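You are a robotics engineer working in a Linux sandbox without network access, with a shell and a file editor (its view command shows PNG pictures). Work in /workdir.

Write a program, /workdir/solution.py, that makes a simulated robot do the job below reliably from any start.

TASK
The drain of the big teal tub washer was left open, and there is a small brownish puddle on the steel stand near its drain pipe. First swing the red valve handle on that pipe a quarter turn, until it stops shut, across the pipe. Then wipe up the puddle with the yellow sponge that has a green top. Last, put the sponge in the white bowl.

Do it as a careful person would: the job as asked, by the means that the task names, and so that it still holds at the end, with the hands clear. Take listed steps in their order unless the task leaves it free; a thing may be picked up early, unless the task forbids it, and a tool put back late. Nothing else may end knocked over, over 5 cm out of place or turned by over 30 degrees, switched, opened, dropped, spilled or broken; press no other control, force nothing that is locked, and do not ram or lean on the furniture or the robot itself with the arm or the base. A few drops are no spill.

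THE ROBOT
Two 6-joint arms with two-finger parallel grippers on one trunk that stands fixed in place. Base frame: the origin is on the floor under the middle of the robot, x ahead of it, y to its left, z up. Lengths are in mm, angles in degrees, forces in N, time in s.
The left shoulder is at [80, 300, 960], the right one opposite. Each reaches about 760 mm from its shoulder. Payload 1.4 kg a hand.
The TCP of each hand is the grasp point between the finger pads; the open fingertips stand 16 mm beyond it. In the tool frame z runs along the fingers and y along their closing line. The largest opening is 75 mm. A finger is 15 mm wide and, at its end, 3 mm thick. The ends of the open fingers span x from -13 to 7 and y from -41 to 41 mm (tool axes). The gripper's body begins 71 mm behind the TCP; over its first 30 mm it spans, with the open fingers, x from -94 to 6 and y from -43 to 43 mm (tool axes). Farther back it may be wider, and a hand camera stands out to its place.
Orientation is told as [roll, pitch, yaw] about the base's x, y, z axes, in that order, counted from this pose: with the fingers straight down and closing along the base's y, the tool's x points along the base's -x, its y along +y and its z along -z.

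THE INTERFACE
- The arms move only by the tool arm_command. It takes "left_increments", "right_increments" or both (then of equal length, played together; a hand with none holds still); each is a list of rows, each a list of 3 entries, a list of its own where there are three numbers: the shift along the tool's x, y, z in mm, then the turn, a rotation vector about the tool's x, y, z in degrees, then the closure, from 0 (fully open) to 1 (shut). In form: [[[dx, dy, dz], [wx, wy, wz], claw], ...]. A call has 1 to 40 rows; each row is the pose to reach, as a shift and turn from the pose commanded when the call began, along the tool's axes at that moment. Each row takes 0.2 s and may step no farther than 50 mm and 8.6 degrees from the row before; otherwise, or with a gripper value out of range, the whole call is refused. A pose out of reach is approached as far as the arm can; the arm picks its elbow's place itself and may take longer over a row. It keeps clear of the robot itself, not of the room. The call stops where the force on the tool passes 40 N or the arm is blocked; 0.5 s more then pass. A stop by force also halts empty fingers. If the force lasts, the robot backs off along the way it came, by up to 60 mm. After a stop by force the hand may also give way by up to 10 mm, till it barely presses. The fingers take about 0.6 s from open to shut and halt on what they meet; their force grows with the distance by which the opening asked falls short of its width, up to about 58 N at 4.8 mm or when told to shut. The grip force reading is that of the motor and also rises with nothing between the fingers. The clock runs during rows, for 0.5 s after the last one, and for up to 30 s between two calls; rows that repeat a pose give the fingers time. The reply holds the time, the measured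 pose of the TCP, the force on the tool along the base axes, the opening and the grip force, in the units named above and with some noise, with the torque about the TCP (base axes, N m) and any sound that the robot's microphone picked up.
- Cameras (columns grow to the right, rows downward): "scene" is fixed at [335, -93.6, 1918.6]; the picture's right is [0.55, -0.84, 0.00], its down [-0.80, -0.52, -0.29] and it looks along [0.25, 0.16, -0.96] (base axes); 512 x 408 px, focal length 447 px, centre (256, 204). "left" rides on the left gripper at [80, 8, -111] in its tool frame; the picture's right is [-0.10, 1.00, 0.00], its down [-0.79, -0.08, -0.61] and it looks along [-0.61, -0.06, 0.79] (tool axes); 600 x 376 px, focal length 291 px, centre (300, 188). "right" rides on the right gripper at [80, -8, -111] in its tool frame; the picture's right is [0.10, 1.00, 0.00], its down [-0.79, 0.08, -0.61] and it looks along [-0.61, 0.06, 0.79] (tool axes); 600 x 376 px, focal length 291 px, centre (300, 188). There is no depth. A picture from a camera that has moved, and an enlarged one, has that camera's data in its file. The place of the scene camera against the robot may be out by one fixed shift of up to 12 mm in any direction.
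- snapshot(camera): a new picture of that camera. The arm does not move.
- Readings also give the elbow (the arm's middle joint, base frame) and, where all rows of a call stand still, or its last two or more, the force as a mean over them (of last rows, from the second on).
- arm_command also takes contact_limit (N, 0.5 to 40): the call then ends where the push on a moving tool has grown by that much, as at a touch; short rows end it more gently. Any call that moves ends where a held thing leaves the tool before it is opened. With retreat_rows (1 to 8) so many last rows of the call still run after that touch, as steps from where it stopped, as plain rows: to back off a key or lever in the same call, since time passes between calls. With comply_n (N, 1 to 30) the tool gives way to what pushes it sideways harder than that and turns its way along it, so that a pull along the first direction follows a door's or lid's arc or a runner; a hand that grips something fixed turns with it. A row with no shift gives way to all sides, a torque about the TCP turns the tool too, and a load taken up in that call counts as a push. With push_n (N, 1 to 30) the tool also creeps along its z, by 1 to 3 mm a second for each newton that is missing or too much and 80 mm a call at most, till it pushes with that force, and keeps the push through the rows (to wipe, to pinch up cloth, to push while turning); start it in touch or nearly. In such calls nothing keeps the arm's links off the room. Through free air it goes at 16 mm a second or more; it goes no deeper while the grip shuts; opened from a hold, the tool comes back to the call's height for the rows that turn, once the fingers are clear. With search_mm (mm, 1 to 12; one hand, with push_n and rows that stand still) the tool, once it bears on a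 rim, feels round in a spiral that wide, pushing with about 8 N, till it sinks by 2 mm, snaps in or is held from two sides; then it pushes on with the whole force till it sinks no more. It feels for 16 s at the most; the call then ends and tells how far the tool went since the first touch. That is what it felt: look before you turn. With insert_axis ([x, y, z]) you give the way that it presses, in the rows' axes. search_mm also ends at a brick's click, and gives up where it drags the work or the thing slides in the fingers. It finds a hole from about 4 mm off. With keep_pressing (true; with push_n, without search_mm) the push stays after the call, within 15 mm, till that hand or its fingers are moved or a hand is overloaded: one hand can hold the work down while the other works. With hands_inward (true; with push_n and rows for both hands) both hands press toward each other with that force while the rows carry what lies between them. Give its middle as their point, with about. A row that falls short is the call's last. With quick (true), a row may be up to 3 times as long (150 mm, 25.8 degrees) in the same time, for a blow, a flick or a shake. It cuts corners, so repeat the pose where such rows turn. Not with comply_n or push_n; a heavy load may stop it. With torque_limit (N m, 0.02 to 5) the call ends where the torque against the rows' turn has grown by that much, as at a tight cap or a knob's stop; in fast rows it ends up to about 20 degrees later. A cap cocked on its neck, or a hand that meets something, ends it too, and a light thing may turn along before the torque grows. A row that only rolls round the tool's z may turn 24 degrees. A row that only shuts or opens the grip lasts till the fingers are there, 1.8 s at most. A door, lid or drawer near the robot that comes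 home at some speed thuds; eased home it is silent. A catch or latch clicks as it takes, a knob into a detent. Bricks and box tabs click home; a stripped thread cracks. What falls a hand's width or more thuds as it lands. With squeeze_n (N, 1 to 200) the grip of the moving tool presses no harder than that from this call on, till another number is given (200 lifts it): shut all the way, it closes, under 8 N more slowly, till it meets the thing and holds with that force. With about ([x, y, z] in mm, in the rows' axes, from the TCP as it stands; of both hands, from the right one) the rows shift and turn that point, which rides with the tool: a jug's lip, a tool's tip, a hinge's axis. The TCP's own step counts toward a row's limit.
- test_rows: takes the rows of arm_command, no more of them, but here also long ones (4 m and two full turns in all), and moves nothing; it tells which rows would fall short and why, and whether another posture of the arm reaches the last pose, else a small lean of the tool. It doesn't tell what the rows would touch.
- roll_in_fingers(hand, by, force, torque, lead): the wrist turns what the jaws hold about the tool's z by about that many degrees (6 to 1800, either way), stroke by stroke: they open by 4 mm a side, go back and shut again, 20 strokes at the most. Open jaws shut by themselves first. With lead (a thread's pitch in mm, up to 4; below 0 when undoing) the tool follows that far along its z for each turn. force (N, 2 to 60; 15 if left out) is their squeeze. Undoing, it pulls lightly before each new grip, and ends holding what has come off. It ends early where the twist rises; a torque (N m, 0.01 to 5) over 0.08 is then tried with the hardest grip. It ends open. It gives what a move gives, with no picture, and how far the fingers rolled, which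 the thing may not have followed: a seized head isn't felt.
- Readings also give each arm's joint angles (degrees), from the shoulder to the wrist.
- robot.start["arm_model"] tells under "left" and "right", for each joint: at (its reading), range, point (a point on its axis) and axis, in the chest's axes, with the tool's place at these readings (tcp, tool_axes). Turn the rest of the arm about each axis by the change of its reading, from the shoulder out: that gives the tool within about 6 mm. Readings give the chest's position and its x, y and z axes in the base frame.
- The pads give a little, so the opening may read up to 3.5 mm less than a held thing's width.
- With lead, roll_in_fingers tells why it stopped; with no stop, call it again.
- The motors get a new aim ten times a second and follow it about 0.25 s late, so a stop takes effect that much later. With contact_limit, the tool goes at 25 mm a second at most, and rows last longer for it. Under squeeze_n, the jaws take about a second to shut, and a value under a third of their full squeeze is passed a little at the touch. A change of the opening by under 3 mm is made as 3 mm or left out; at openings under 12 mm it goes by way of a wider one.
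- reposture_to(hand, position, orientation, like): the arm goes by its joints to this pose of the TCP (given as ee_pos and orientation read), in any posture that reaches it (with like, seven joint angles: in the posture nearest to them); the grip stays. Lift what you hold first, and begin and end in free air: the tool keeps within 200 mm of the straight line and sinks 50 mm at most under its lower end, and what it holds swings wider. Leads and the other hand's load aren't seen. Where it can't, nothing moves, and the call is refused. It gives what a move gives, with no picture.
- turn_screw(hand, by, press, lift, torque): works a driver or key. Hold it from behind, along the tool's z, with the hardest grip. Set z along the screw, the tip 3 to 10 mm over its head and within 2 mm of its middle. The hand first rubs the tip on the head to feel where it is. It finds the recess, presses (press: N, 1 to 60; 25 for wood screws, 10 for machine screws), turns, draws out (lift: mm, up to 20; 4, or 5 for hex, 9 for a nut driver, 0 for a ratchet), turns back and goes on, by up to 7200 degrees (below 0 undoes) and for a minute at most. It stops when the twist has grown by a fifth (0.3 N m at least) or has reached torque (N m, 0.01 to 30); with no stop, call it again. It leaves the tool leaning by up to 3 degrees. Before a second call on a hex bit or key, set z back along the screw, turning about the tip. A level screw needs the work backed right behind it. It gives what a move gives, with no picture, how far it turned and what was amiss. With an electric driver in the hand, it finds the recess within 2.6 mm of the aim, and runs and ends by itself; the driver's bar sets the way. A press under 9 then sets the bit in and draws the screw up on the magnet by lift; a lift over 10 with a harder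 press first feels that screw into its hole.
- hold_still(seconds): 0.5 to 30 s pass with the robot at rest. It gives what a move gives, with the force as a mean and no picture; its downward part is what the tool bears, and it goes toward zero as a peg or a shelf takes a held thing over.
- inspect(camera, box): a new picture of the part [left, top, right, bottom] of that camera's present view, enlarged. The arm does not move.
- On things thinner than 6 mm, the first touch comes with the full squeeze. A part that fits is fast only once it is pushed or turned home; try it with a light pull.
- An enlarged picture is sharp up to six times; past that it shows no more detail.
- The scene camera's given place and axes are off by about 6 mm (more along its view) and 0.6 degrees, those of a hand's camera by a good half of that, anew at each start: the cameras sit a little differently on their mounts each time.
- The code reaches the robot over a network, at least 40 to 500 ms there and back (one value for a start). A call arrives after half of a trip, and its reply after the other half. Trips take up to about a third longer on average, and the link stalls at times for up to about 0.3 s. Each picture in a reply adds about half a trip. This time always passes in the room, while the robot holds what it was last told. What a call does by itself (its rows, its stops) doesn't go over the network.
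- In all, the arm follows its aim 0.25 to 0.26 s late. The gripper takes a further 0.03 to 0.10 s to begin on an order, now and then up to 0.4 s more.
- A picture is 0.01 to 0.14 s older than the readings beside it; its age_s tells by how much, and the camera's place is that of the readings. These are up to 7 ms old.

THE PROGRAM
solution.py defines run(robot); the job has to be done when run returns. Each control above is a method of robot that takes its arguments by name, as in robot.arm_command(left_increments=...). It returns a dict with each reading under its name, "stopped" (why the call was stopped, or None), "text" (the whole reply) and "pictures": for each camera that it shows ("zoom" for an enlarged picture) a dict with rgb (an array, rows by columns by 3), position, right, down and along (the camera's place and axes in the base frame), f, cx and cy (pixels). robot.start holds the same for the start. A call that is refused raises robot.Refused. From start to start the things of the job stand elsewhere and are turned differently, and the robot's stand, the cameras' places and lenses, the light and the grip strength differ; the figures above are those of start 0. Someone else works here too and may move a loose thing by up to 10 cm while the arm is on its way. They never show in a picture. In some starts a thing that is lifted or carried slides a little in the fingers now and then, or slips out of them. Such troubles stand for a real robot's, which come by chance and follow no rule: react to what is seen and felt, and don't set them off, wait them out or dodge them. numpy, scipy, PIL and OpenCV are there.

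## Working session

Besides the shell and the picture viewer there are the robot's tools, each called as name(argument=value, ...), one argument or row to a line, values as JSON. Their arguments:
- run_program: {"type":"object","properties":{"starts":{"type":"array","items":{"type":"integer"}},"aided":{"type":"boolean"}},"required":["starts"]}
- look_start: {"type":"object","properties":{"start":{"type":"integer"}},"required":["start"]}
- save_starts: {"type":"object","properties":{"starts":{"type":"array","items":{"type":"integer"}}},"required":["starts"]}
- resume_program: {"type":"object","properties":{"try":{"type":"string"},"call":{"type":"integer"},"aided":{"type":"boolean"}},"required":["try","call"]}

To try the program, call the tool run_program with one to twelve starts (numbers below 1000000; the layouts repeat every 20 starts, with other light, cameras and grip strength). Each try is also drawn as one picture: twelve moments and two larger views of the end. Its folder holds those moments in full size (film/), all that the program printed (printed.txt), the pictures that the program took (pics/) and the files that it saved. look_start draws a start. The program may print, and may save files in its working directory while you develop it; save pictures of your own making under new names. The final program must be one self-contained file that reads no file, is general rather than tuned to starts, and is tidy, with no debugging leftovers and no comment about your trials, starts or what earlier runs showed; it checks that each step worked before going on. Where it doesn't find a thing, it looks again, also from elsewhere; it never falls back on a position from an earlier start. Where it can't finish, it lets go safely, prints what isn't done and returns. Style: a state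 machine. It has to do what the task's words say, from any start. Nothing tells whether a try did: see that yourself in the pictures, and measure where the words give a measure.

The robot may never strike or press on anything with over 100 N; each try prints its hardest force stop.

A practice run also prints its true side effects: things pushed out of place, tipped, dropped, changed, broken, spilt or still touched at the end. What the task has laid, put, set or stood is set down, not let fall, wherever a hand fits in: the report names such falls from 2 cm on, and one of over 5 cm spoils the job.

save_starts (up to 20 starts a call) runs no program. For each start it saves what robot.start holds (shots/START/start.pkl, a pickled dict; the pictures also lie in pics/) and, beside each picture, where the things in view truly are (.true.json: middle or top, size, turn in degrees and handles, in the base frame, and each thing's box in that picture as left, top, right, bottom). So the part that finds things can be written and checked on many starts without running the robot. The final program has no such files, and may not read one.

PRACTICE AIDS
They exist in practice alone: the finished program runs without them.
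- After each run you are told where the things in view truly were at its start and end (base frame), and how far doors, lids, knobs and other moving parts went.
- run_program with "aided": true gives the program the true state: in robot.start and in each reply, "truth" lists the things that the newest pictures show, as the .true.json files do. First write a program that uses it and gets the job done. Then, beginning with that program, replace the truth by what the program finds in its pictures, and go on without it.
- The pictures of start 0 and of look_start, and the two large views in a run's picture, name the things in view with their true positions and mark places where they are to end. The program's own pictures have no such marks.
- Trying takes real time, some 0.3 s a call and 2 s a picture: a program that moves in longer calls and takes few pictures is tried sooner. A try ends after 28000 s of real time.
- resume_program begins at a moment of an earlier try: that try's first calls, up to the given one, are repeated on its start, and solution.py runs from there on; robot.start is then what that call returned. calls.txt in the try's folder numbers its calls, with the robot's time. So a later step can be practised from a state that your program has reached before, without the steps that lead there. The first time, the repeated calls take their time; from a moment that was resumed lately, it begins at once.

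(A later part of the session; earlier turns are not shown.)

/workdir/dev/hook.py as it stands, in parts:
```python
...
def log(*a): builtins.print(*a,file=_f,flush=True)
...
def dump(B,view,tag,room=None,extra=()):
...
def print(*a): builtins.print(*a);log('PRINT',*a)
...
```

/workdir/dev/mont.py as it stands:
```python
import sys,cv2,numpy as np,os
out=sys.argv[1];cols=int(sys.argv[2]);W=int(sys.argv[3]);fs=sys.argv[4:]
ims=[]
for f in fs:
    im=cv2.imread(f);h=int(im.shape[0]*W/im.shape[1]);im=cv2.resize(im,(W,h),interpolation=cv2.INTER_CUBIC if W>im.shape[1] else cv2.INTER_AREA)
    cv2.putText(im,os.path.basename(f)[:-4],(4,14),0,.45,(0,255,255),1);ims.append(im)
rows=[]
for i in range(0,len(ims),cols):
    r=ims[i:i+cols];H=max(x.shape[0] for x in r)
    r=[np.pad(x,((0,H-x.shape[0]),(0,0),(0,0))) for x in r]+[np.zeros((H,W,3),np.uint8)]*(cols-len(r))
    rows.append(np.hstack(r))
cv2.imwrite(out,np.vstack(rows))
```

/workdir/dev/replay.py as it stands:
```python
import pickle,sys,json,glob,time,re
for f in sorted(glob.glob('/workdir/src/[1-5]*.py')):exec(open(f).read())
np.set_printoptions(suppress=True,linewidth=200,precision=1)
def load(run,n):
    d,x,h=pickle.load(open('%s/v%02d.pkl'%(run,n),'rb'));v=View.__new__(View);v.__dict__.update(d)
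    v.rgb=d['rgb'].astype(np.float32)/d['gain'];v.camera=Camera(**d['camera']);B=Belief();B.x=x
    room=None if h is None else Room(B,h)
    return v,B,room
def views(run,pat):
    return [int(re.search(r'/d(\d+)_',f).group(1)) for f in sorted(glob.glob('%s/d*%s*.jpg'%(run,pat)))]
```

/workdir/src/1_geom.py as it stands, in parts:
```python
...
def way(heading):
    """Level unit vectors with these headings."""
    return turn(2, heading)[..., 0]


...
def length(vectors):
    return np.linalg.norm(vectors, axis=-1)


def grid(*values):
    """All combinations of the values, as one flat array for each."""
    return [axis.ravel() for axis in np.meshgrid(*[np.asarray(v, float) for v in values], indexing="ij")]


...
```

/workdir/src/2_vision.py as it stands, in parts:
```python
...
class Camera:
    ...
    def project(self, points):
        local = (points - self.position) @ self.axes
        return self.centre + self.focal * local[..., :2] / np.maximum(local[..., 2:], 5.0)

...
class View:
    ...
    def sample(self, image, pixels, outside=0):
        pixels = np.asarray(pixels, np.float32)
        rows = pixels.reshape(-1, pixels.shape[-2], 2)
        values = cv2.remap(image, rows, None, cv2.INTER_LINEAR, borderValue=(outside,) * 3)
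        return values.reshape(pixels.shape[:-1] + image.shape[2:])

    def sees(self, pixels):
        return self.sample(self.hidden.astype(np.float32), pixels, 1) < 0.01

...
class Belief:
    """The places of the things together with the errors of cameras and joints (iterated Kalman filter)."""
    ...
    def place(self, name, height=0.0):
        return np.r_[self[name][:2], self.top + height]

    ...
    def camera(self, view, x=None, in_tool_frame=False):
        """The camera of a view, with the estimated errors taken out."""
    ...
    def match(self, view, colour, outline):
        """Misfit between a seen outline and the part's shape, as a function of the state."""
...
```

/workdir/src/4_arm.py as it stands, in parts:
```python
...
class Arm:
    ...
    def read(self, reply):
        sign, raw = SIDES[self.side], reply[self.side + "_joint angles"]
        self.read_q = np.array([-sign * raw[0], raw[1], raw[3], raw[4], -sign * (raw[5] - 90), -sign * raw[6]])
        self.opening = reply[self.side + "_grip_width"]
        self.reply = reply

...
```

```bash
cd /workdir && for r in 018_start6 018_start12 020_start6 020_start0 020_start2; do echo $r; sed -n '/== FIND_BOWL/,$p' runs/$r/log.txt | grep -E 'bowl [0-9]|FAULT|shove|load|==' | cut -c1-190; done; python dev/mont.py /tmp/m.png 4 480 runs/018_start6/d*put_in* runs/018_start12/d*put_in*
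```

```text
018_start6
== FIND_BOWL t 133.4
   bowl 24 [170.  731.1 920.1] asked [169.  728.6 920.1] (0.48, array([207.1, 207.1, 212.1], dtype=float32), np.float32(156.15286), np.float64(1.0))
== PUT_IN_BOWL t 135.9
   load 25 True
   bowl 25 None asked [170.  731.1 920.1] (0.31, array([154.1, 154.1, 151.7], dtype=float32), np.float32(95.06669), np.float64(0.38))
   bowl 26 None asked [170.  731.1 920.1] None
== FIND_BOWL t 143.4
   bowl 28 [171.  731.1 920.1] asked [169.  728.6 920.1] (0.47, array([207.4, 207. , 211.2], dtype=float32), np.float32(153.34065), np.float64(1.0))
== PUT_IN_BOWL t 147.9
   load 29 True
   bowl 29 None asked [171.  731.1 920.1] (0.26, array([163.8, 162.5, 159.4], dtype=float32), np.float32(98.231834), np.float64(0.38))
   bowl 30 None asked [171.  731.1 920.1] None
== FIND_BOWL t 155.1
   bowl 32 [171.  731.1 920.1] asked [169.  728.6 920.1] (0.47, array([207. , 206.6, 210.9], dtype=float32), np.float32(153.23581), np.float64(1.0))
== PUT_IN_BOWL t 159.6
   load 33 True
   bowl 33 None asked [171.  731.1 920.1] (0.29, array([167.8, 166.6, 163.5], dtype=float32), np.float32(103.314255), np.float64(0.33))
   bowl 34 None asked [171.  731.1 920.1] None
== CHECK_BOWL t 175.2
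   bowl 36 [171.  731.6 920.1] asked [173.  732.6 920.1] (0.58, array([159.7, 158.3, 155.7], dtype=float32), np.float32(141.91028), np.float64(1.0))
018_start12
== FIND_BOWL t 139.5
   bowl 32 None asked [221.8 640.9 921.3] (0.31, array([208. , 207.2, 207.7], dtype=float32), np.float32(225.3627), np.float64(1.0))
   bowl 33 None asked [-74.2 896.9 921.3] (0.26, array([233.5, 235.8, 237. ], dtype=float32), np.float32(162.69702), np.float64(0.82))
   bowl 34 None asked [217.8 500.9 921.3] None
   bowl 36 None asked [221.8 640.9 921.3] (0.31, array([208.3, 206.8, 206.8], dtype=float32), np.float32(225.48035), np.float64(1.0))
   bowl 37 None asked [-70.2 892.9 921.3] (0.27, array([233.6, 235.8, 236.1], dtype=float32), np.float32(169.8348), np.float64(0.82))
   bowl 38 None asked [217.8 500.9 921.3] None
   bowl 40 None asked [221.8 640.9 921.3] (0.31, array([208. , 207.1, 208.4], dtype=float32), np.float32(225.38385), np.float64(1.0))
   bowl 41 None asked [-70.2 892.9 921.3] (0.26, array([232.6, 235.7, 236.6], dtype=float32), np.float32(169.87375), np.float64(0.79))
   bowl 42 None asked [213.8 500.9 921.3] None
   bowl 43 None asked [-90.2  64.9 921.3] None
   bowl 43 None asked [-90.2  64.9 921.3] None
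   bowl 43 None asked [-90.2  64.9 921.3] None
   bowl 44 None asked [893.8 188.9 921.3] (0.23, array([84. , 75.1, 63.3], dtype=float32), np.float32(122.18846), np.float64(0.68))
   bowl 44 None asked [761.8  96.9 921.3] (0.25, array([134.5, 113.5,  81.6], dtype=float32), np.float32(122.18846), np.float64(0.68))
   bowl 44 None asked [821.8  64.9 921.3] (0.28, array([138.6, 139.1, 114.4], dtype=float32), np.float32(122.18846), np.float64(0.67))
   bowl 45 [428.8 567.4 921.3] asked [429.8 568.9 921.3] (0.41, array([111.4, 113.5, 119.7], dtype=float32), np.float32(90.85604), np.float64(0.53))
== PUT_IN_BOWL t 169.8
   load 46 True
   bowl 46 None asked [428.8 567.4 921.3] (0.13, array([91.9, 91.8, 93.6], dtype=float32), np.float32(84.892365), np.float64(0.4))
   bowl 47 None asked [428.8 567.4 921.3] (0.12, array([176.4, 182.6, 193.1], dtype=float32), np.float32(186.02007), np.float64(0.61))
== FIND_BOWL t 174.9
   bowl 49 [224.3 632.9 921.3] asked [221.8 632.9 921.3] (0.45, array([197.5, 195.6, 193.9], dtype=float32), np.float32(196.36224), np.float64(0.74))
== PUT_IN_BOWL t 181.2
   load 50 True
   bowl 50 None asked [224.3 632.9 921.3] None
   bowl 51 [225.3 633.9 921.3] asked [224.3 632.9 921.3] (0.44, array([192.4, 189.3, 186.2], dtype=float32), np.float32(205.24715), np.float64(0.51))
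== CHECK_BOWL t 193.4
   bowl 53 [217.8 635.9 921.3] asked [217.8 636.9 921.3] (0.42, array([151.9, 148. , 141.4], dtype=float32), np.float32(225.97495), np.float64(1.0))
020_start6
== FIND_BOWL t 201.2
   bowl 40 [170.4 731.6 922. ] asked [168.9 729.1 922. ] (0.47, array([205. , 206.6, 211.7], dtype=float32), np.float32(154.2941), np.float64(1.0))
FAULT bowl early
  shove [-25.3 -65.3   0. ]
== PUT_IN_BOWL t 203.7
   load 41 True
   bowl 41 None asked [145.1 666.3 922. ] (0.11, array([105.3, 107.2, 109.4], dtype=float32), np.float32(93.76343), np.float64(0.39))
   bowl 42 None asked [145.1 666.3 922. ] None
== FIND_BOWL t 210.7
   bowl 44 [170.4 731.6 922. ] asked [172.9 733.1 922. ] (0.48, array([205.9, 207.6, 212.8], dtype=float32), np.float32(153.35115), np.float64(1.0))
== PUT_IN_BOWL t 215.1
   load 45 True
   bowl 45 None asked [170.4 731.6 922. ] (0.27, array([158.5, 156.8, 153.3], dtype=float32), np.float32(96.46875), np.float64(0.38))
   bowl 46 None asked [170.4 731.6 922. ] None
== FIND_BOWL t 223.0
   bowl 48 [170.4 731.6 922. ] asked [172.9 733.1 922. ] (0.47, array([206.2, 206.9, 212.5], dtype=float32), np.float32(151.54045), np.float64(1.0))
== PUT_IN_BOWL t 227.5
   load 49 True
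   bowl 49 None asked [170.4 731.6 922. ] (0.28, array([159.5, 158.4, 154.9], dtype=float32), np.float32(99.20451), np.float64(0.35))
   bowl 50 None asked [170.4 731.6 922. ] None
== CHECK_BOWL t 243.3
   bowl 52 [171.9 733.1 922. ] asked [172.9 733.1 922. ] (0.56, array([158.8, 156.2, 153.1], dtype=float32), np.float32(142.05693), np.float64(1.0))
020_start0
== FIND_BOWL t 218.1
   bowl 42 [687.8 305.6 916.5] asked [688.8 309.1 916.5] (0.4, array([144.7, 143. , 140.4], dtype=float32), np.float32(129.92844), np.float64(1.0))
FAULT bowl early
  shove [ 38.  -58.8   0. ]
== PUT_IN_BOWL t 220.6
   load 43 True
   bowl 43 None asked [725.8 246.8 916.5] (0.26, array([233.1, 225. , 204.6], dtype=float32), np.float32(89.84683), np.float64(0.64))
   bowl 44 None asked [725.8 246.8 916.5] (0.13, array([69.1, 69.6, 69.8], dtype=float32), np.float32(83.99594), np.float64(0.43))
== FIND_BOWL t 227.9
   bowl 46 [688.8 307.1 916.5] asked [688.8 309.1 916.5] (0.39, array([131.6, 127. , 121.8], dtype=float32), np.float32(114.01099), np.float64(0.89))
== PUT_IN_BOWL t 231.2
   load 47 True
   bowl 47 [685.3 308.1 916.5] asked [688.8 307.1 916.5] (0.59, array([176.4, 168. , 162.5], dtype=float32), np.float32(93.54404), np.float64(0.47))
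   bowl 48 [682.3 303.1 916.5] asked [688.8 307.1 916.5] (0.48, array([119.2, 116. , 111.8], dtype=float32), np.float32(105.25801), np.float64(0.5))
== CHECK_BOWL t 246.4
   bowl 50 [689.3 306.6 916.5] asked [688.8 309.1 916.5] (0.49, array([98.9, 94.6, 85.1], dtype=float32), np.float32(117.45059), np.float64(1.0))
020_start2
== FIND_BOWL t 219.1
   bowl 49 [667.1 451.  919.3] asked [667.6 453.  919.3] (0.45, array([180. , 179.1, 178.1], dtype=float32), np.float32(176.57782), np.float64(1.0))
FAULT bowl early
  shove [-27.9 -64.2   0. ]
== PUT_IN_BOWL t 221.2
   load 50 True
   bowl 50 None asked [639.1 386.8 919.3] (0.07, array([206.4, 207.2, 213.3], dtype=float32), np.float32(101.19113), np.float64(0.33))
   bowl 51 None asked [639.1 386.8 919.3] None
== FIND_BOWL t 227.2
   bowl 53 [666.6 451.  919.3] asked [667.6 449.  919.3] (0.45, array([181. , 178.6, 176.4], dtype=float32), np.float32(175.75345), np.float64(1.0))
== PUT_IN_BOWL t 230.3
   load 54 True
   bowl 54 [662.6 454.5 919.3] asked [666.6 451.  919.3] (0.58, array([173.5, 173.1, 177.6], dtype=float32), np.float32(116.42984), np.float64(0.4))
   bowl 55 None asked [666.6 451.  919.3] None
== CHECK_BOWL t 243.4
   bowl 57 None asked [659.6 461.  919.3] (0.35, array([147.7, 145.7, 138.2], dtype=float32), np.float32(175.01633), np.float64(1.0))
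   bowl 58 None asked [555.6 629.  919.3] (0.25, array([165.6, 160.5, 153.6], dtype=float32), np.float32(177.59102), np.float64(0.39))
   bowl 59 None asked [ 631.6 -139.   919.3] (0.14, array([177.8, 175.8, 175.2], dtype=float32), np.float32(154.88708), np.float64(1.0))
   bowl 61 None asked [659.6 461.  919.3] (0.35, array([147.5, 144.7, 137.7], dtype=float32), np.float32(175.2142), np.float64(1.0))
   bowl 62 None asked [555.6 629.  919.3] (0.24, array([167.5, 161.7, 155. ], dtype=float32), np.float32(177.57977), np.float64(0.39))
   bowl 63 None asked [ 631.6 -139.   919.3] (0.14, array([178.7, 176.4, 175.5], dtype=float32), np.float32(155.02911), np.float64(1.0))
   bowl 65 None asked [659.6 461.  919.3] (0.35, array([155.6, 153.8, 144.2], dtype=float32), np.float32(175.13077), np.float64(1.0))
   bowl 66 None asked [555.6 629.  919.3] (0.24, array([166.5, 161.1, 154.6], dtype=float32), np.float32(177.61092), np.float64(0.39))
   bowl 67 None asked [ 631.6 -139.   919.3] (0.14, array([179.1, 177.4, 176.4], dtype=float32), np.float32(155.10947), np.float64(1.0))
   bowl 68 [668.1 452.5 919.3] asked [667.6 453.  919.3] (0.75, array([185.6, 189.9, 197.1], dtype=float32), np.float32(113.09561), np.float64(0.9))
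```

View /tmp/m.png

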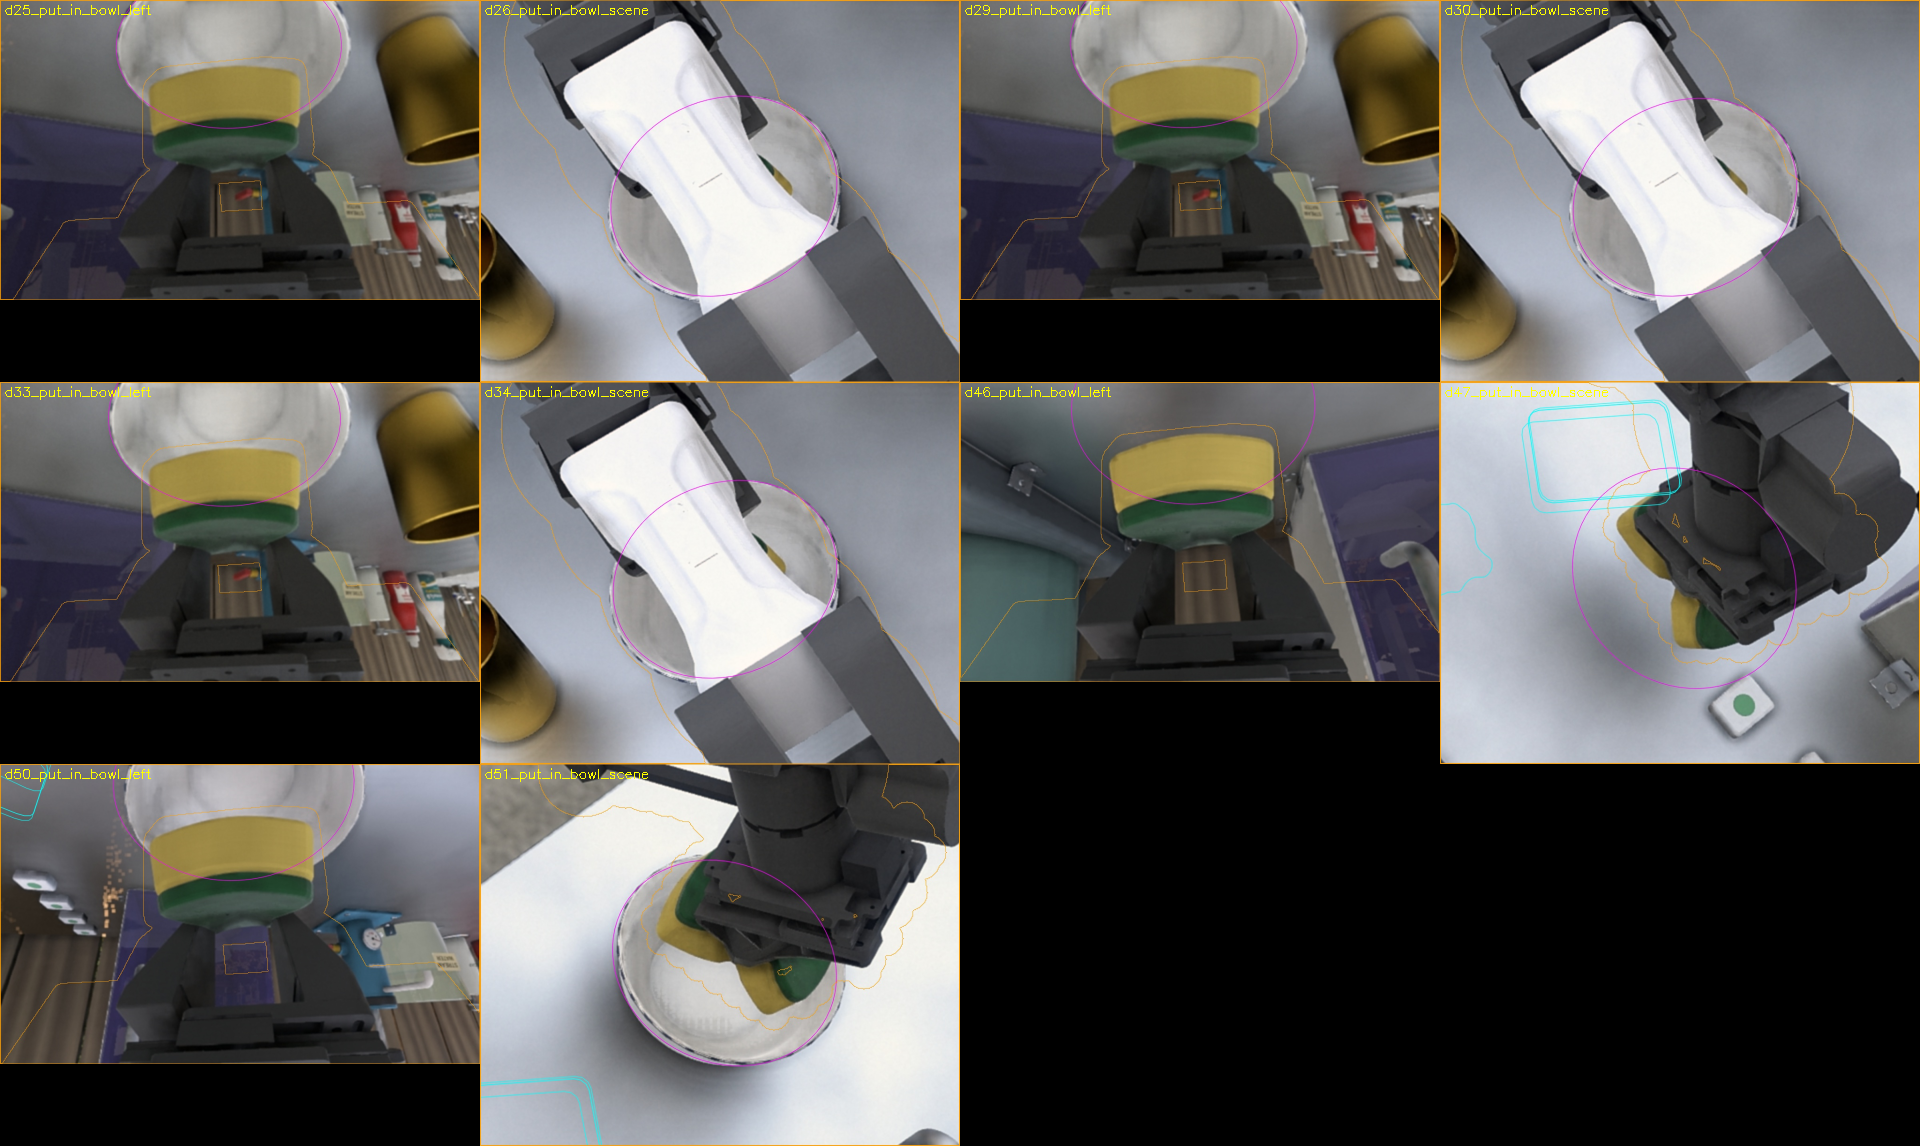

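```bash
cd /workdir && cat > dev/bowlset.py <<'E'
import glob,pickle,re,sys,json
exec(open('dev/replay.py').read().split('def views')[0])
def true_bowl(s):
    for cam in('scene','left','right'):
        for x in json.load(open(f'shots/{s%20}/pics/000_{cam}.true.json'))['things']:
            if x['name']=='enamel bowl':return np.array(x['centre'][:2])
def dataset(pats=('013','017','018','020')):
    for run in sorted(sum([glob.glob('runs/%s*'%a) for a in pats],[])):
        s=int(run.split('start')[1]);tb=true_bowl(s);st=''
        for l in open(run+'/log.txt'):
            if l.startswith('=='):st=l.split()[1]
            m=re.match(r'   bowl (\d+) (None|\[[^\]]*\]) asked \[([^\]]*)\]',l)
            if m:
                a=np.array(m.group(3).split(),float)
                try:v,B,room=load(run,int(m.group(1)))
                except Exception:continue
                if len(B.x)!=len(Belief().x):continue
                yield run,int(m.group(1)),st,v,B,room,a,length(a[:2]-tb)
E
cat > dev/t_b7.py <<'E'
exec(open('dev/bowlset.py').read())
rows=[];seen=set()
for run,n,st,v,B,room,a,d in dataset(('017','018','020')):
    if d<30 and v.source=='scene' and st in('FIND_BOWL','CHECK_BOWL') and (run,st) not in seen:
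        seen.add((run,st));c=B.place('bowl',56)
        if length(c-a)>20:c=a
        ang=np.arange(0,360,1.);r=np.arange(50,90,.5)
        px=B.camera(v).project(c+r[:,None,None]*way(ang))
        im=np.uint8(np.clip(v.sample(v.rgb,px),0,255))[:,:,::-1].copy();im[40,::10]=(255,0,255)
        cv2.putText(im,run[5:]+st[:1],(2,76),0,.35,(0,255,255),1);rows.append(im)
while len(rows)%5:rows.append(rows[0]*0)
cv2.imwrite('/tmp/m.png',np.vstack([np.hstack(rows[i:i+5]) for i in range(0,len(rows),5)]))
E
python dev/t_b7.py
```

```text
(no output)
```

View /tmp/m.png

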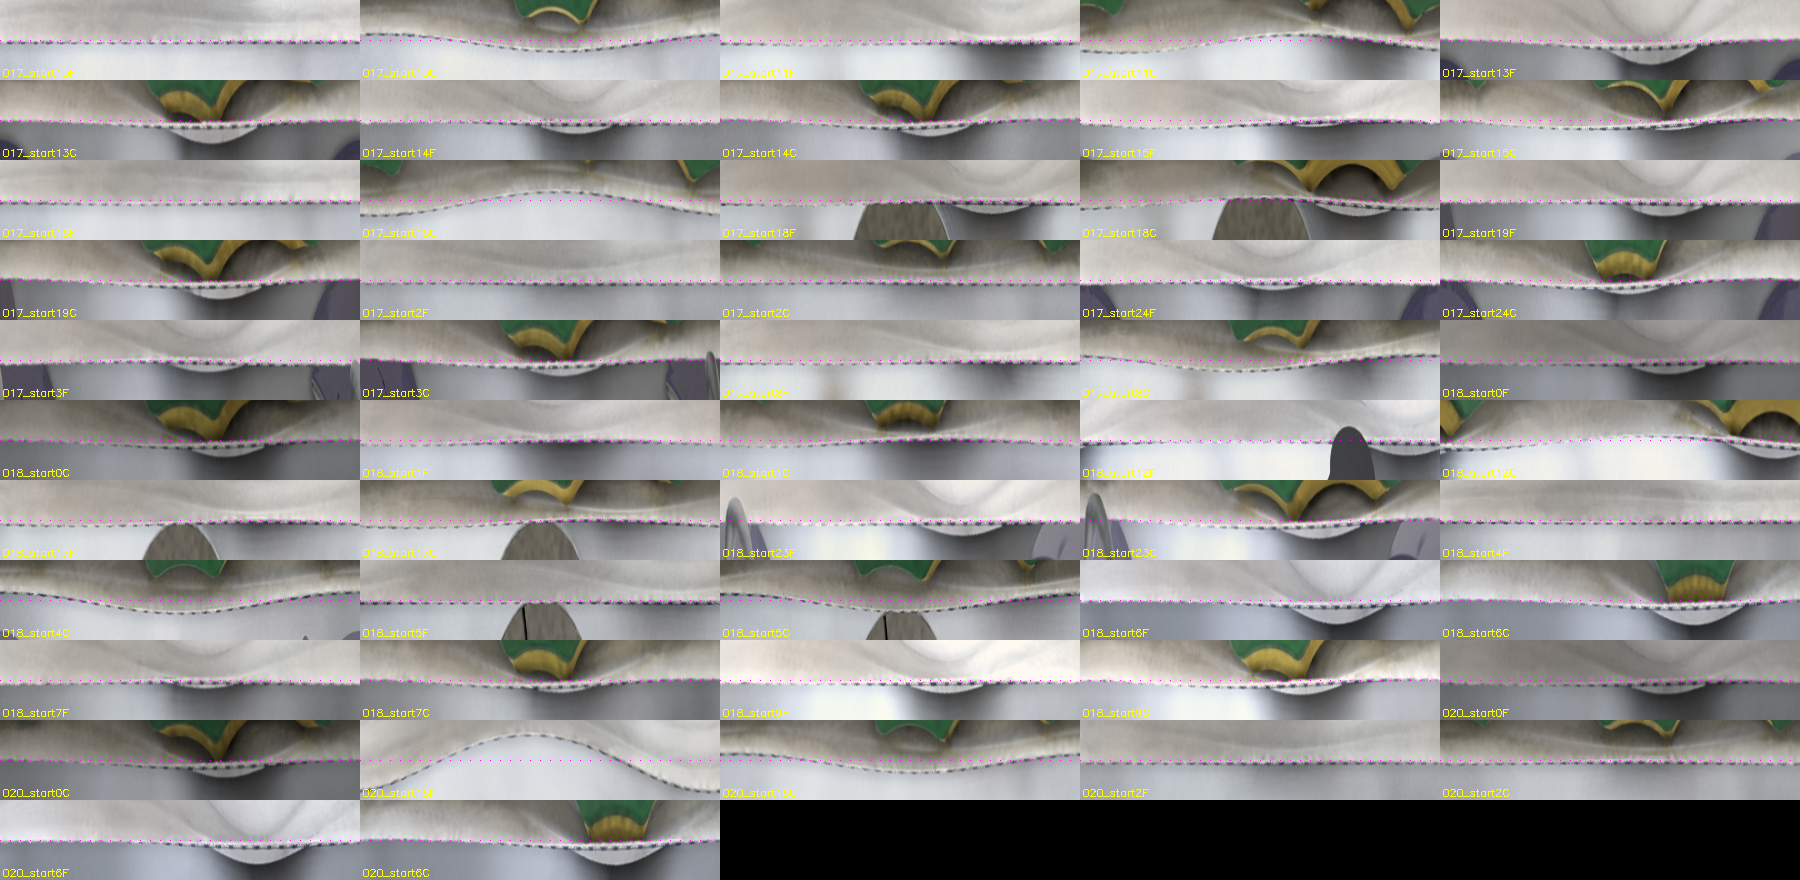

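```bash
cd /workdir && cat > dev/t_b8.py <<'E'
exec(open('dev/bowlset.py').read())
import os
if not os.path.exists('/tmp/bs.pkl'):
    D=[];seen=set();rng=np.random.default_rng(0)
    for run,n,st,v,B,room,a,d in dataset(('017','018','020')):
        k=(run,st,v.source,d<35,round(a[0]/50))
        if k in seen or 35<=d<50:continue
        seen.add(k);D.append((run,n,st,a,d))
    pickle.dump(D,open('/tmp/bs.pkl','wb'))
D=pickle.load(open('/tmp/bs.pkl','rb'))
ARC=way(np.arange(0,360,3.0))
def scores(B,v,centres,reach,R=71.5,s0=.03,edge=1.,span=5):
    cam=B.camera(v);scale=cam.focal/length(centres.mean(0)-cam.position);step=max(1.2,reach*scale)
    grey=cv2.GaussianBlur(np.log(v.rgb.mean(2)+10),(0,0),.4*step)
    px=cam.project(centres[:,None]+R*ARC).astype(np.float32);t=np.roll(px,-1,1)-np.roll(px,1,1);n=t[...,::-1]*[1,-1]/(length(t)[...,None]+1e-9)*step
    a,b,c=[v.sample(grey,px+k*n).reshape(len(px),-1,span).mean(2) for k in(-1,0,1)]
    shown=v.sees(px).reshape(len(px),-1,span).all(2)
    s=np.maximum((a+c)/2-b,0)+edge*abs(a-c)/2
    e=s/(s+s0)
    return (e*shown).sum(1)/np.maximum(shown.sum(1),.35*shown.shape[1]),shown.mean(1)
def spot(B,v,a,**k):
    for half,step,reach in((30,2.,3.5),(3,.5,2.5)):
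        x,y=grid(*[np.arange(-half,half+.1,step)]*2);c=np.c_[a[0]+x,a[1]+y,0*x+B.top+56]
        s,sh=scores(B,v,c,reach,**k);a=c[s.argmax()]
    return a,s.max(),sh[s.argmax()]
if __name__=='__main__':
  V=[(load(run,n),run,n,st,a,d) for run,n,st,a,d in D]
  for k in(dict(edge=0),dict(edge=.15),dict(edge=.4),dict(edge=.15,s0=.06)):
    R=[]
    for (v,B,room),run,n,st,a,d in V:
        c,s,sh=spot(B,v,a,**k);R.append((v.source=='scene',st=='PUT_IN_BOWL',d<35,s,sh,length(c-a),run,n))
    print(k)
    for sc in(True,False):
        for hov in(False,True):
            for pos in(True,False):
                r=sorted([x[3:] for x in R if x[:3]==(sc,hov,pos)],reverse=not pos)
                if r:print('  scene' if sc else '  hand ','hover' if hov else '     ','pos' if pos else 'neg',len(r),'med %.2f'%np.median([x[0] for x in r]),' '.join('%.2f(%.1f,%.0f)'%x[:3] for x in r[:7]))
E
time python dev/t_b8.py
```

```text
{'edge': 0}
  scene       pos 108 med 0.60 0.38(1.0,5) 0.38(1.0,9) 0.39(1.0,8) 0.39(1.0,13) 0.39(1.0,9) 0.39(1.0,5) 0.39(1.0,13)
  scene       neg 20 med 0.24 0.37(0.3,2) 0.36(0.3,5) 0.36(0.3,4) 0.33(0.2,9) 0.32(0.7,14) 0.32(0.5,19) 0.31(0.6,38)
  scene hover pos 26 med 0.67 0.29(0.1,1) 0.29(0.1,1) 0.50(0.3,1) 0.54(0.3,1) 0.57(0.2,0) 0.61(0.5,7) 0.61(0.5,7)
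  scene hover neg 4 med 0.17 0.27(0.3,29) 0.17(0.4,20) 0.17(0.6,32) 0.10(0.2,34)
  hand        pos 4 med 0.73 0.71(0.8,2) 0.72(0.7,5) 0.73(0.7,7) 0.80(0.7,15)
  hand        neg 9 med 0.29 0.47(0.5,6) 0.33(0.8,7) 0.32(0.9,1) 0.30(0.7,20) 0.29(0.5,17) 0.26(0.5,24) 0.19(0.4,38)
  hand  hover pos 26 med 0.61 0.31(1.0,30) 0.39(1.0,10) 0.43(0.3,10) 0.43(0.3,14) 0.45(0.3,10) 0.47(0.4,5) 0.49(1.0,28)
  hand  hover neg 4 med 0.22 0.35(0.5,38) 0.25(0.4,5) 0.19(0.3,41) 0.18(0.3,24)
{'edge': 0.15}
  scene       pos 108 med 0.71 0.52(1.0,9) 0.53(1.0,22) 0.53(1.0,9) 0.54(1.0,9) 0.54(1.0,9) 0.57(1.0,6) 0.58(1.0,2)
  scene       neg 20 med 0.33 0.47(0.4,1) 0.47(0.4,6) 0.47(0.4,5) 0.43(0.6,19) 0.43(0.3,2) 0.40(0.7,12) 0.40(0.5,19)
  scene hover pos 26 med 0.73 0.28(0.2,4) 0.29(0.1,1) 0.53(0.3,1) 0.57(0.3,1) 0.58(0.2,0) 0.67(0.3,3) 0.68(0.3,6)
  scene hover neg 4 med 0.23 0.30(0.3,42) 0.25(0.4,20) 0.22(0.6,32) 0.16(0.2,34)
  hand        pos 4 med 0.81 0.78(0.7,5) 0.80(0.7,6) 0.82(0.8,2) 0.84(0.7,15)
  hand        neg 9 med 0.34 0.56(0.5,6) 0.41(0.8,7) 0.36(0.7,27) 0.35(0.7,20) 0.34(0.5,24) 0.34(0.5,19) 0.25(0.4,32)
  hand  hover pos 26 med 0.80 0.51(0.3,14) 0.53(0.4,11) 0.58(0.4,8) 0.64(1.0,4) 0.66(0.3,4) 0.67(0.8,6) 0.67(0.5,33)
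  hand  hover neg 4 med 0.36 0.49(0.4,30) 0.37(0.5,31) 0.35(0.4,29) 0.31(0.3,31)
{'edge': 0.4}
  scene       pos 108 med 0.78 0.67(1.0,6) 0.67(1.0,9) 0.68(1.0,2) 0.70(1.0,8) 0.70(1.0,2) 0.70(1.0,4) 0.70(1.0,6)
  scene       neg 20 med 0.42 0.56(0.4,2) 0.53(0.3,1) 0.51(0.5,21) 0.51(0.3,11) 0.51(0.3,9) 0.51(0.6,19) 0.49(0.7,12)
  scene hover pos 26 med 0.82 0.30(0.1,1) 0.30(0.2,5) 0.57(0.3,1) 0.59(0.2,0) 0.61(0.3,1) 0.68(0.3,2) 0.72(0.3,6)
  scene hover neg 4 med 0.32 0.34(0.3,42) 0.34(0.4,20) 0.30(0.6,32) 0.21(0.2,22)
  hand        pos 4 med 0.87 0.84(0.7,5) 0.86(0.8,6) 0.88(0.8,2) 0.88(0.7,14)
  hand        neg 9 med 0.43 0.65(0.5,3) 0.50(0.9,30) 0.46(0.6,44) 0.44(0.5,23) 0.43(0.6,20) 0.41(0.5,16) 0.34(0.4,32)
  hand  hover pos 26 med 0.86 0.48(0.4,30) 0.64(0.4,10) 0.67(0.4,8) 0.75(0.5,33) 0.77(1.0,3) 0.79(0.4,2) 0.80(0.3,2)
  hand  hover neg 4 med 0.46 0.52(0.6,34) 0.50(0.5,31) 0.43(0.3,31) 0.43(0.4,29)
{'edge': 0.15, 's0': 0.06}
  scene       pos 108 med 0.57 0.39(1.0,9) 0.39(1.0,9) 0.40(1.0,5) 0.40(1.0,5) 0.41(1.0,9) 0.42(1.0,9) 0.42(1.0,22)
  scene       neg 20 med 0.25 0.38(0.4,6) 0.37(0.4,1) 0.37(0.4,5) 0.35(0.6,18) 0.35(0.3,3) 0.32(0.7,14) 0.32(0.7,7)
  scene hover pos 26 med 0.63 0.24(0.1,1) 0.25(0.1,1) 0.39(0.3,1) 0.44(0.3,1) 0.49(0.2,0) 0.57(0.3,3) 0.57(0.3,4)
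  scene hover neg 4 med 0.16 0.24(0.3,42) 0.17(0.6,32) 0.15(0.4,20) 0.11(0.2,36)
  hand        pos 4 med 0.70 0.67(0.7,5) 0.70(0.7,6) 0.70(0.8,2) 0.73(0.7,15)
  hand        neg 9 med 0.25 0.41(0.5,6) 0.27(0.7,27) 0.27(0.8,24) 0.26(0.5,17) 0.25(0.7,20) 0.24(0.5,24) 0.16(0.4,32)
  hand  hover pos 26 med 0.69 0.40(0.3,14) 0.42(0.4,2) 0.45(0.4,8) 0.51(0.8,6) 0.51(1.0,4) 0.52(0.3,4) 0.54(0.5,33)
  hand  hover neg 4 med 0.26 0.39(0.4,30) 0.27(0.5,30) 0.25(0.5,29) 0.23(0.4,33)
real	0m28.310s
user	0m24.570s
sys	0m4.179s
```

```bash
cd /workdir && cat > dev/t_b9.py <<'E'
exec(open('dev/t_b8.py').read().split("if __name__")[0])
def scores(B,v,centres,reach,R=71.5,s0=.03,edge=1.,span=5,power=1,inner=0):
    cam=B.camera(v);scale=cam.focal/length(centres.mean(0)-cam.position);step=max(1.2,reach*scale)
    grey=cv2.GaussianBlur(np.log(v.rgb.mean(2)+10),(0,0),.4*step)
    px=cam.project(centres[:,None]+R*ARC).astype(np.float32);t=np.roll(px,-1,1)-np.roll(px,1,1);n=t[...,::-1]*[1,-1]/(length(t)[...,None]+1e-9)*step
    raw=[v.sample(grey,px+k*n).reshape(len(px),-1,span) for k in(-1,0,1)]
    a,b,c=[r.mean(2) for r in raw]
    rough=np.minimum(raw[0].std(2),raw[2].std(2))
    shown=v.sees(px).reshape(len(px),-1,span).all(2)
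    s=np.maximum((a+c)/2-b,0)+edge*abs(a-c)/2
    e=s/(s+s0+inner*rough)
    m=(e*shown).sum(1)/np.maximum(shown.sum(1),1)
    sd=np.sqrt((((e-m[:,None])**2)*shown).sum(1)/np.maximum(shown.sum(1),1))
    return (m-power*sd)*np.minimum(1,shown.mean(1)/.3),shown.mean(1)
V=[(load(run,n),run,n,st,a,d) for run,n,st,a,d in D]
for k in(dict(edge=.4,power=0,inner=1),dict(edge=.4,power=1,inner=0),dict(edge=.4,power=1,inner=1),dict(edge=.4,power=1,inner=1,s0=.015),dict(edge=.7,power=1,inner=2,s0=.02)):
    R=[]
    for (v,B,room),run,n,st,a,d in V:
        c,s,sh=spot(B,v,a,**k);R.append((v.source=='scene',st=='PUT_IN_BOWL',d<35,s,sh,length(c-a),run,n))
    print(k)
    for sc in(True,False):
        for hov in(False,True):
            for pos in(True,False):
                r=sorted([x[3:] for x in R if x[:3]==(sc,hov,pos)],reverse=not pos)
                if r:print('  scene' if sc else '  hand ','hover' if hov else '     ','pos' if pos else 'neg',len(r),'med %.2f'%np.median([x[0] for x in r]),' '.join('%.2f(%.1f,%.0f)'%x[:3] for x in r[:7]),r[0][3:],'far',sum(x[2]>14 for x in r) if pos else '')
E
time python dev/t_b9.py
```

```text
{'edge': 0.4, 'power': 0, 'inner': 1}
  scene       pos 108 med 0.73 0.56(1.0,2) 0.57(1.0,9) 0.57(1.0,2) 0.59(1.0,6) 0.60(1.0,3) 0.61(1.0,6) 0.61(1.0,3) ('runs/020_start0', 50) far 5
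  scene       neg 20 med 0.30 0.52(0.3,1) 0.47(0.4,4) 0.46(0.4,3) 0.46(0.4,2) 0.40(0.7,10) 0.39(0.7,2) 0.37(0.5,21) ('runs/018_start12', 34) far 
  scene hover pos 26 med 0.74 0.31(0.2,4) 0.33(0.1,1) 0.59(0.3,1) 0.63(0.2,1) 0.64(0.3,1) 0.69(0.5,1) 0.70(0.3,3) ('runs/020_start6', 46) far 0
  scene hover neg 4 med 0.25 0.33(0.3,42) 0.27(0.2,46) 0.23(0.6,32) 0.20(0.2,36) ('runs/020_start2', 51) far 
  hand        pos 4 med 0.79 0.72(0.7,5) 0.79(0.8,5) 0.80(0.7,13) 0.81(0.8,2) ('runs/020_start2', 68) far 0
  hand        neg 9 med 0.31 0.49(0.5,5) 0.41(0.8,32) 0.31(0.8,7) 0.31(0.6,3) 0.31(0.5,23) 0.26(0.5,17) 0.21(0.4,32) ('runs/018_start12', 45) far 
  hand  hover pos 26 med 0.80 0.53(0.3,11) 0.56(0.3,4) 0.60(0.4,4) 0.61(0.4,33) 0.70(1.0,3) 0.71(1.0,10) 0.74(0.3,4) ('runs/018_start12', 50) far 2
  hand  hover neg 4 med 0.33 0.42(0.6,34) 0.33(0.4,6) 0.33(0.5,31) 0.32(0.3,31) ('runs/020_start0', 43) far 
{'edge': 0.4, 'power': 1, 'inner': 0}
  scene       pos 108 med 0.70 0.41(1.0,21) 0.44(1.0,9) 0.46(1.0,9) 0.47(1.0,14) 0.47(1.0,1) 0.49(1.0,10) 0.49(1.0,8) ('runs/018_start23', 5) far 6
  scene       neg 20 med 0.12 0.48(0.2,3) 0.30(0.3,26) 0.28(0.5,19) 0.28(0.3,11) 0.28(0.3,11) 0.16(0.7,30) 0.15(1.0,3) ('runs/018_start12', 34) far 
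  scene hover pos 26 med 0.79 0.31(0.1,3) 0.34(0.1,2) 0.59(0.3,1) 0.62(0.2,1) 0.67(0.3,1) 0.70(0.5,1) 0.73(0.5,1) ('runs/020_start6', 46) far 0
  scene hover neg 4 med 0.22 0.24(0.4,21) 0.23(0.3,26) 0.20(0.2,20) 0.19(0.4,31) ('runs/020_start0', 44) far 
  hand        pos 4 med 0.84 0.78(0.8,6) 0.82(0.7,5) 0.86(0.7,14) 0.86(0.8,2) ('runs/017_start2', 42) far 0
  hand        neg 9 med 0.15 0.50(0.5,24) 0.31(0.9,12) 0.23(0.6,28) 0.19(0.6,34) 0.15(0.5,32) 0.15(0.5,17) 0.14(0.6,33) ('runs/018_start12', 45) far 
  hand  hover pos 26 med 0.83 0.49(0.2,7) 0.51(0.3,6) 0.54(0.3,4) 0.57(1.0,7) 0.63(0.4,27) 0.77(0.3,3) 0.79(0.8,8) ('runs/018_start12', 50) far 2
  hand  hover neg 4 med 0.26 0.32(0.5,30) 0.29(0.3,3) 0.24(0.6,34) 0.22(0.3,37) ('runs/020_start6', 41) far 
{'edge': 0.4, 'power': 1, 'inner': 1}
  scene       pos 108 med 0.63 0.31(1.0,9) 0.36(1.0,6) 0.37(1.0,9) 0.39(1.0,2) 0.40(1.0,2) 0.41(1.0,9) 0.41(1.0,3) ('runs/018_start23', 28) far 5
  scene       neg 20 med 0.06 0.31(0.2,2) 0.17(0.4,7) 0.17(0.4,2) 0.16(0.3,12) 0.16(0.5,18) 0.08(0.7,12) 0.07(1.0,15) ('runs/018_start12', 34) far 
  scene hover pos 26 med 0.68 0.32(0.1,1) 0.32(0.1,1) 0.50(0.3,1) 0.55(0.5,1) 0.58(0.3,1) 0.59(0.2,1) 0.59(0.5,1) ('runs/018_start6', 26) far 0
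  scene hover neg 4 med 0.16 0.20(0.4,23) 0.16(0.2,22) 0.16(0.2,25) 0.13(0.4,33) ('runs/020_start0', 44) far 
  hand        pos 4 med 0.73 0.67(0.8,6) 0.71(0.7,5) 0.74(0.6,12) 0.76(0.8,2) ('runs/017_start2', 42) far 0
  hand        neg 9 med 0.11 0.34(0.5,4) 0.24(0.8,5) 0.15(0.5,8) 0.12(0.8,34) 0.11(0.6,33) 0.08(0.4,24) 0.07(0.5,17) ('runs/018_start12', 45) far 
  hand  hover pos 26 med 0.74 0.37(0.3,5) 0.38(0.2,7) 0.40(0.3,4) 0.44(0.4,31) 0.52(1.0,3) 0.62(1.0,10) 0.69(0.3,3) ('runs/020_start6', 45) far 2
  hand  hover neg 4 med 0.16 0.18(0.4,4) 0.16(0.4,29) 0.15(0.3,31) 0.13(0.6,34) ('runs/020_start2', 50) far 
{'edge': 0.4, 'power': 1, 'inner': 1, 's0': 0.015}
  scene       pos 108 med 0.73 0.38(1.0,22) 0.40(1.0,9) 0.42(1.0,4) 0.45(1.0,6) 0.45(1.0,2) 0.46(1.0,9) 0.47(1.0,2) ('runs/018_start23', 5) far 5
  scene       neg 20 med 0.10 0.34(0.2,3) 0.21(0.4,25) 0.21(0.4,7) 0.21(0.5,18) 0.20(0.4,2) 0.12(1.0,15) 0.12(1.0,20) ('runs/018_start12', 34) far 
  scene hover pos 26 med 0.74 0.30(0.1,3) 0.35(0.1,1) 0.60(0.3,1) 0.62(0.5,1) 0.66(0.2,1) 0.66(0.5,1) 0.66(0.5,8) ('runs/020_start6', 46) far 0
  scene hover neg 4 med 0.23 0.28(0.4,24) 0.23(0.2,24) 0.22(0.2,25) 0.17(0.4,34) ('runs/020_start0', 44) far 
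  hand        pos 4 med 0.79 0.73(0.8,6) 0.77(0.7,5) 0.80(0.6,12) 0.80(0.8,2) ('runs/017_start2', 42) far 0
  hand        neg 9 med 0.15 0.41(0.5,6) 0.30(0.8,5) 0.20(0.5,8) 0.16(0.6,33) 0.15(0.7,30) 0.12(0.5,18) 0.11(0.5,37) ('runs/018_start12', 45) far 
  hand  hover pos 26 med 0.80 0.45(0.2,7) 0.45(0.3,6) 0.49(0.3,5) 0.51(0.4,33) 0.59(1.0,4) 0.66(1.0,10) 0.75(0.3,3) ('runs/018_start12', 50) far 2
  hand  hover neg 4 med 0.20 0.24(0.4,4) 0.21(0.3,32) 0.19(0.6,34) 0.18(0.4,29) ('runs/020_start2', 50) far 
{'edge': 0.7, 'power': 1, 'inner': 2, 's0': 0.02}
  scene       pos 108 med 0.68 0.41(1.0,9) 0.42(1.0,5) 0.43(1.0,8) 0.44(1.0,9) 0.45(1.0,6) 0.45(1.0,17) 0.45(1.0,3) ('runs/020_start0', 50) far 5
  scene       neg 20 med 0.11 0.32(0.2,3) 0.22(0.4,25) 0.20(0.5,18) 0.19(0.4,2) 0.19(0.4,7) 0.12(1.0,15) 0.12(1.0,20) ('runs/018_start12', 34) far 
  scene hover pos 26 med 0.68 0.27(0.1,3) 0.32(0.1,1) 0.54(0.3,1) 0.59(0.5,1) 0.60(0.3,1) 0.60(0.2,1) 0.61(0.5,9) ('runs/020_start6', 46) far 0
  scene hover neg 4 med 0.21 0.26(0.4,32) 0.23(0.2,22) 0.19(0.2,25) 0.16(0.3,31) ('runs/020_start0', 44) far 
  hand        pos 4 med 0.73 0.70(0.8,5) 0.71(0.7,5) 0.75(0.8,2) 0.75(0.6,12) ('runs/017_start2', 42) far 0
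  hand        neg 9 med 0.14 0.42(0.3,37) 0.27(0.9,10) 0.18(0.5,19) 0.15(0.8,12) 0.14(0.5,35) 0.12(0.5,17) 0.10(0.5,37) ('runs/018_start12', 45) far 
  hand  hover pos 26 med 0.76 0.43(0.3,11) 0.45(0.3,5) 0.49(0.3,4) 0.51(0.4,33) 0.58(1.0,4) 0.64(1.0,13) 0.73(0.3,4) ('runs/018_start12', 50) far 2
  hand  hover neg 4 med 0.20 0.21(0.3,32) 0.21(0.4,5) 0.19(0.3,38) 0.18(0.5,31) ('runs/018_start12', 46) far 
real	0m38.594s
user	0m33.560s
sys	0m5.555s
```

```bash
cd /workdir && cat > dev/t_b10.py <<'E'
exec(open('dev/t_b9.py').read().split("V=[")[0])
V=[(load(run,n),run,n,st,a,d) for run,n,st,a,d in D if d<35]
k=dict(edge=.4,power=1,inner=1,s0=.015);R=[]
for (v,B,room),run,n,st,a,d in V:
    c,s,sh=spot(B,v,a,**k)
    if sh>.25:R.append((s,run,n,c,v,B))
R.sort(key=lambda r:r[0]);ims=[]
for s,run,n,c,v,B in R[:12]:
    o=np.uint8(np.clip(v.rgb[:,:,::-1],0,255)).copy()
    for p in B.camera(v).project(c+71.5*way(np.arange(0,360,10))):cv2.circle(o,(int(p[0]+.5),int(p[1]+.5)),1,(255,0,255),-1)
    o=cv2.resize(o,(480,380));cv2.putText(o,'%s %d %.2f'%(run[5:],n,s),(4,14),0,.5,(0,255,255),1);ims.append(o)
cv2.imwrite('/tmp/m.png',np.vstack([np.hstack(ims[i:i+4]) for i in range(0,12,4)]))
E
python dev/t_b10.py
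```

```text
(no output)
```

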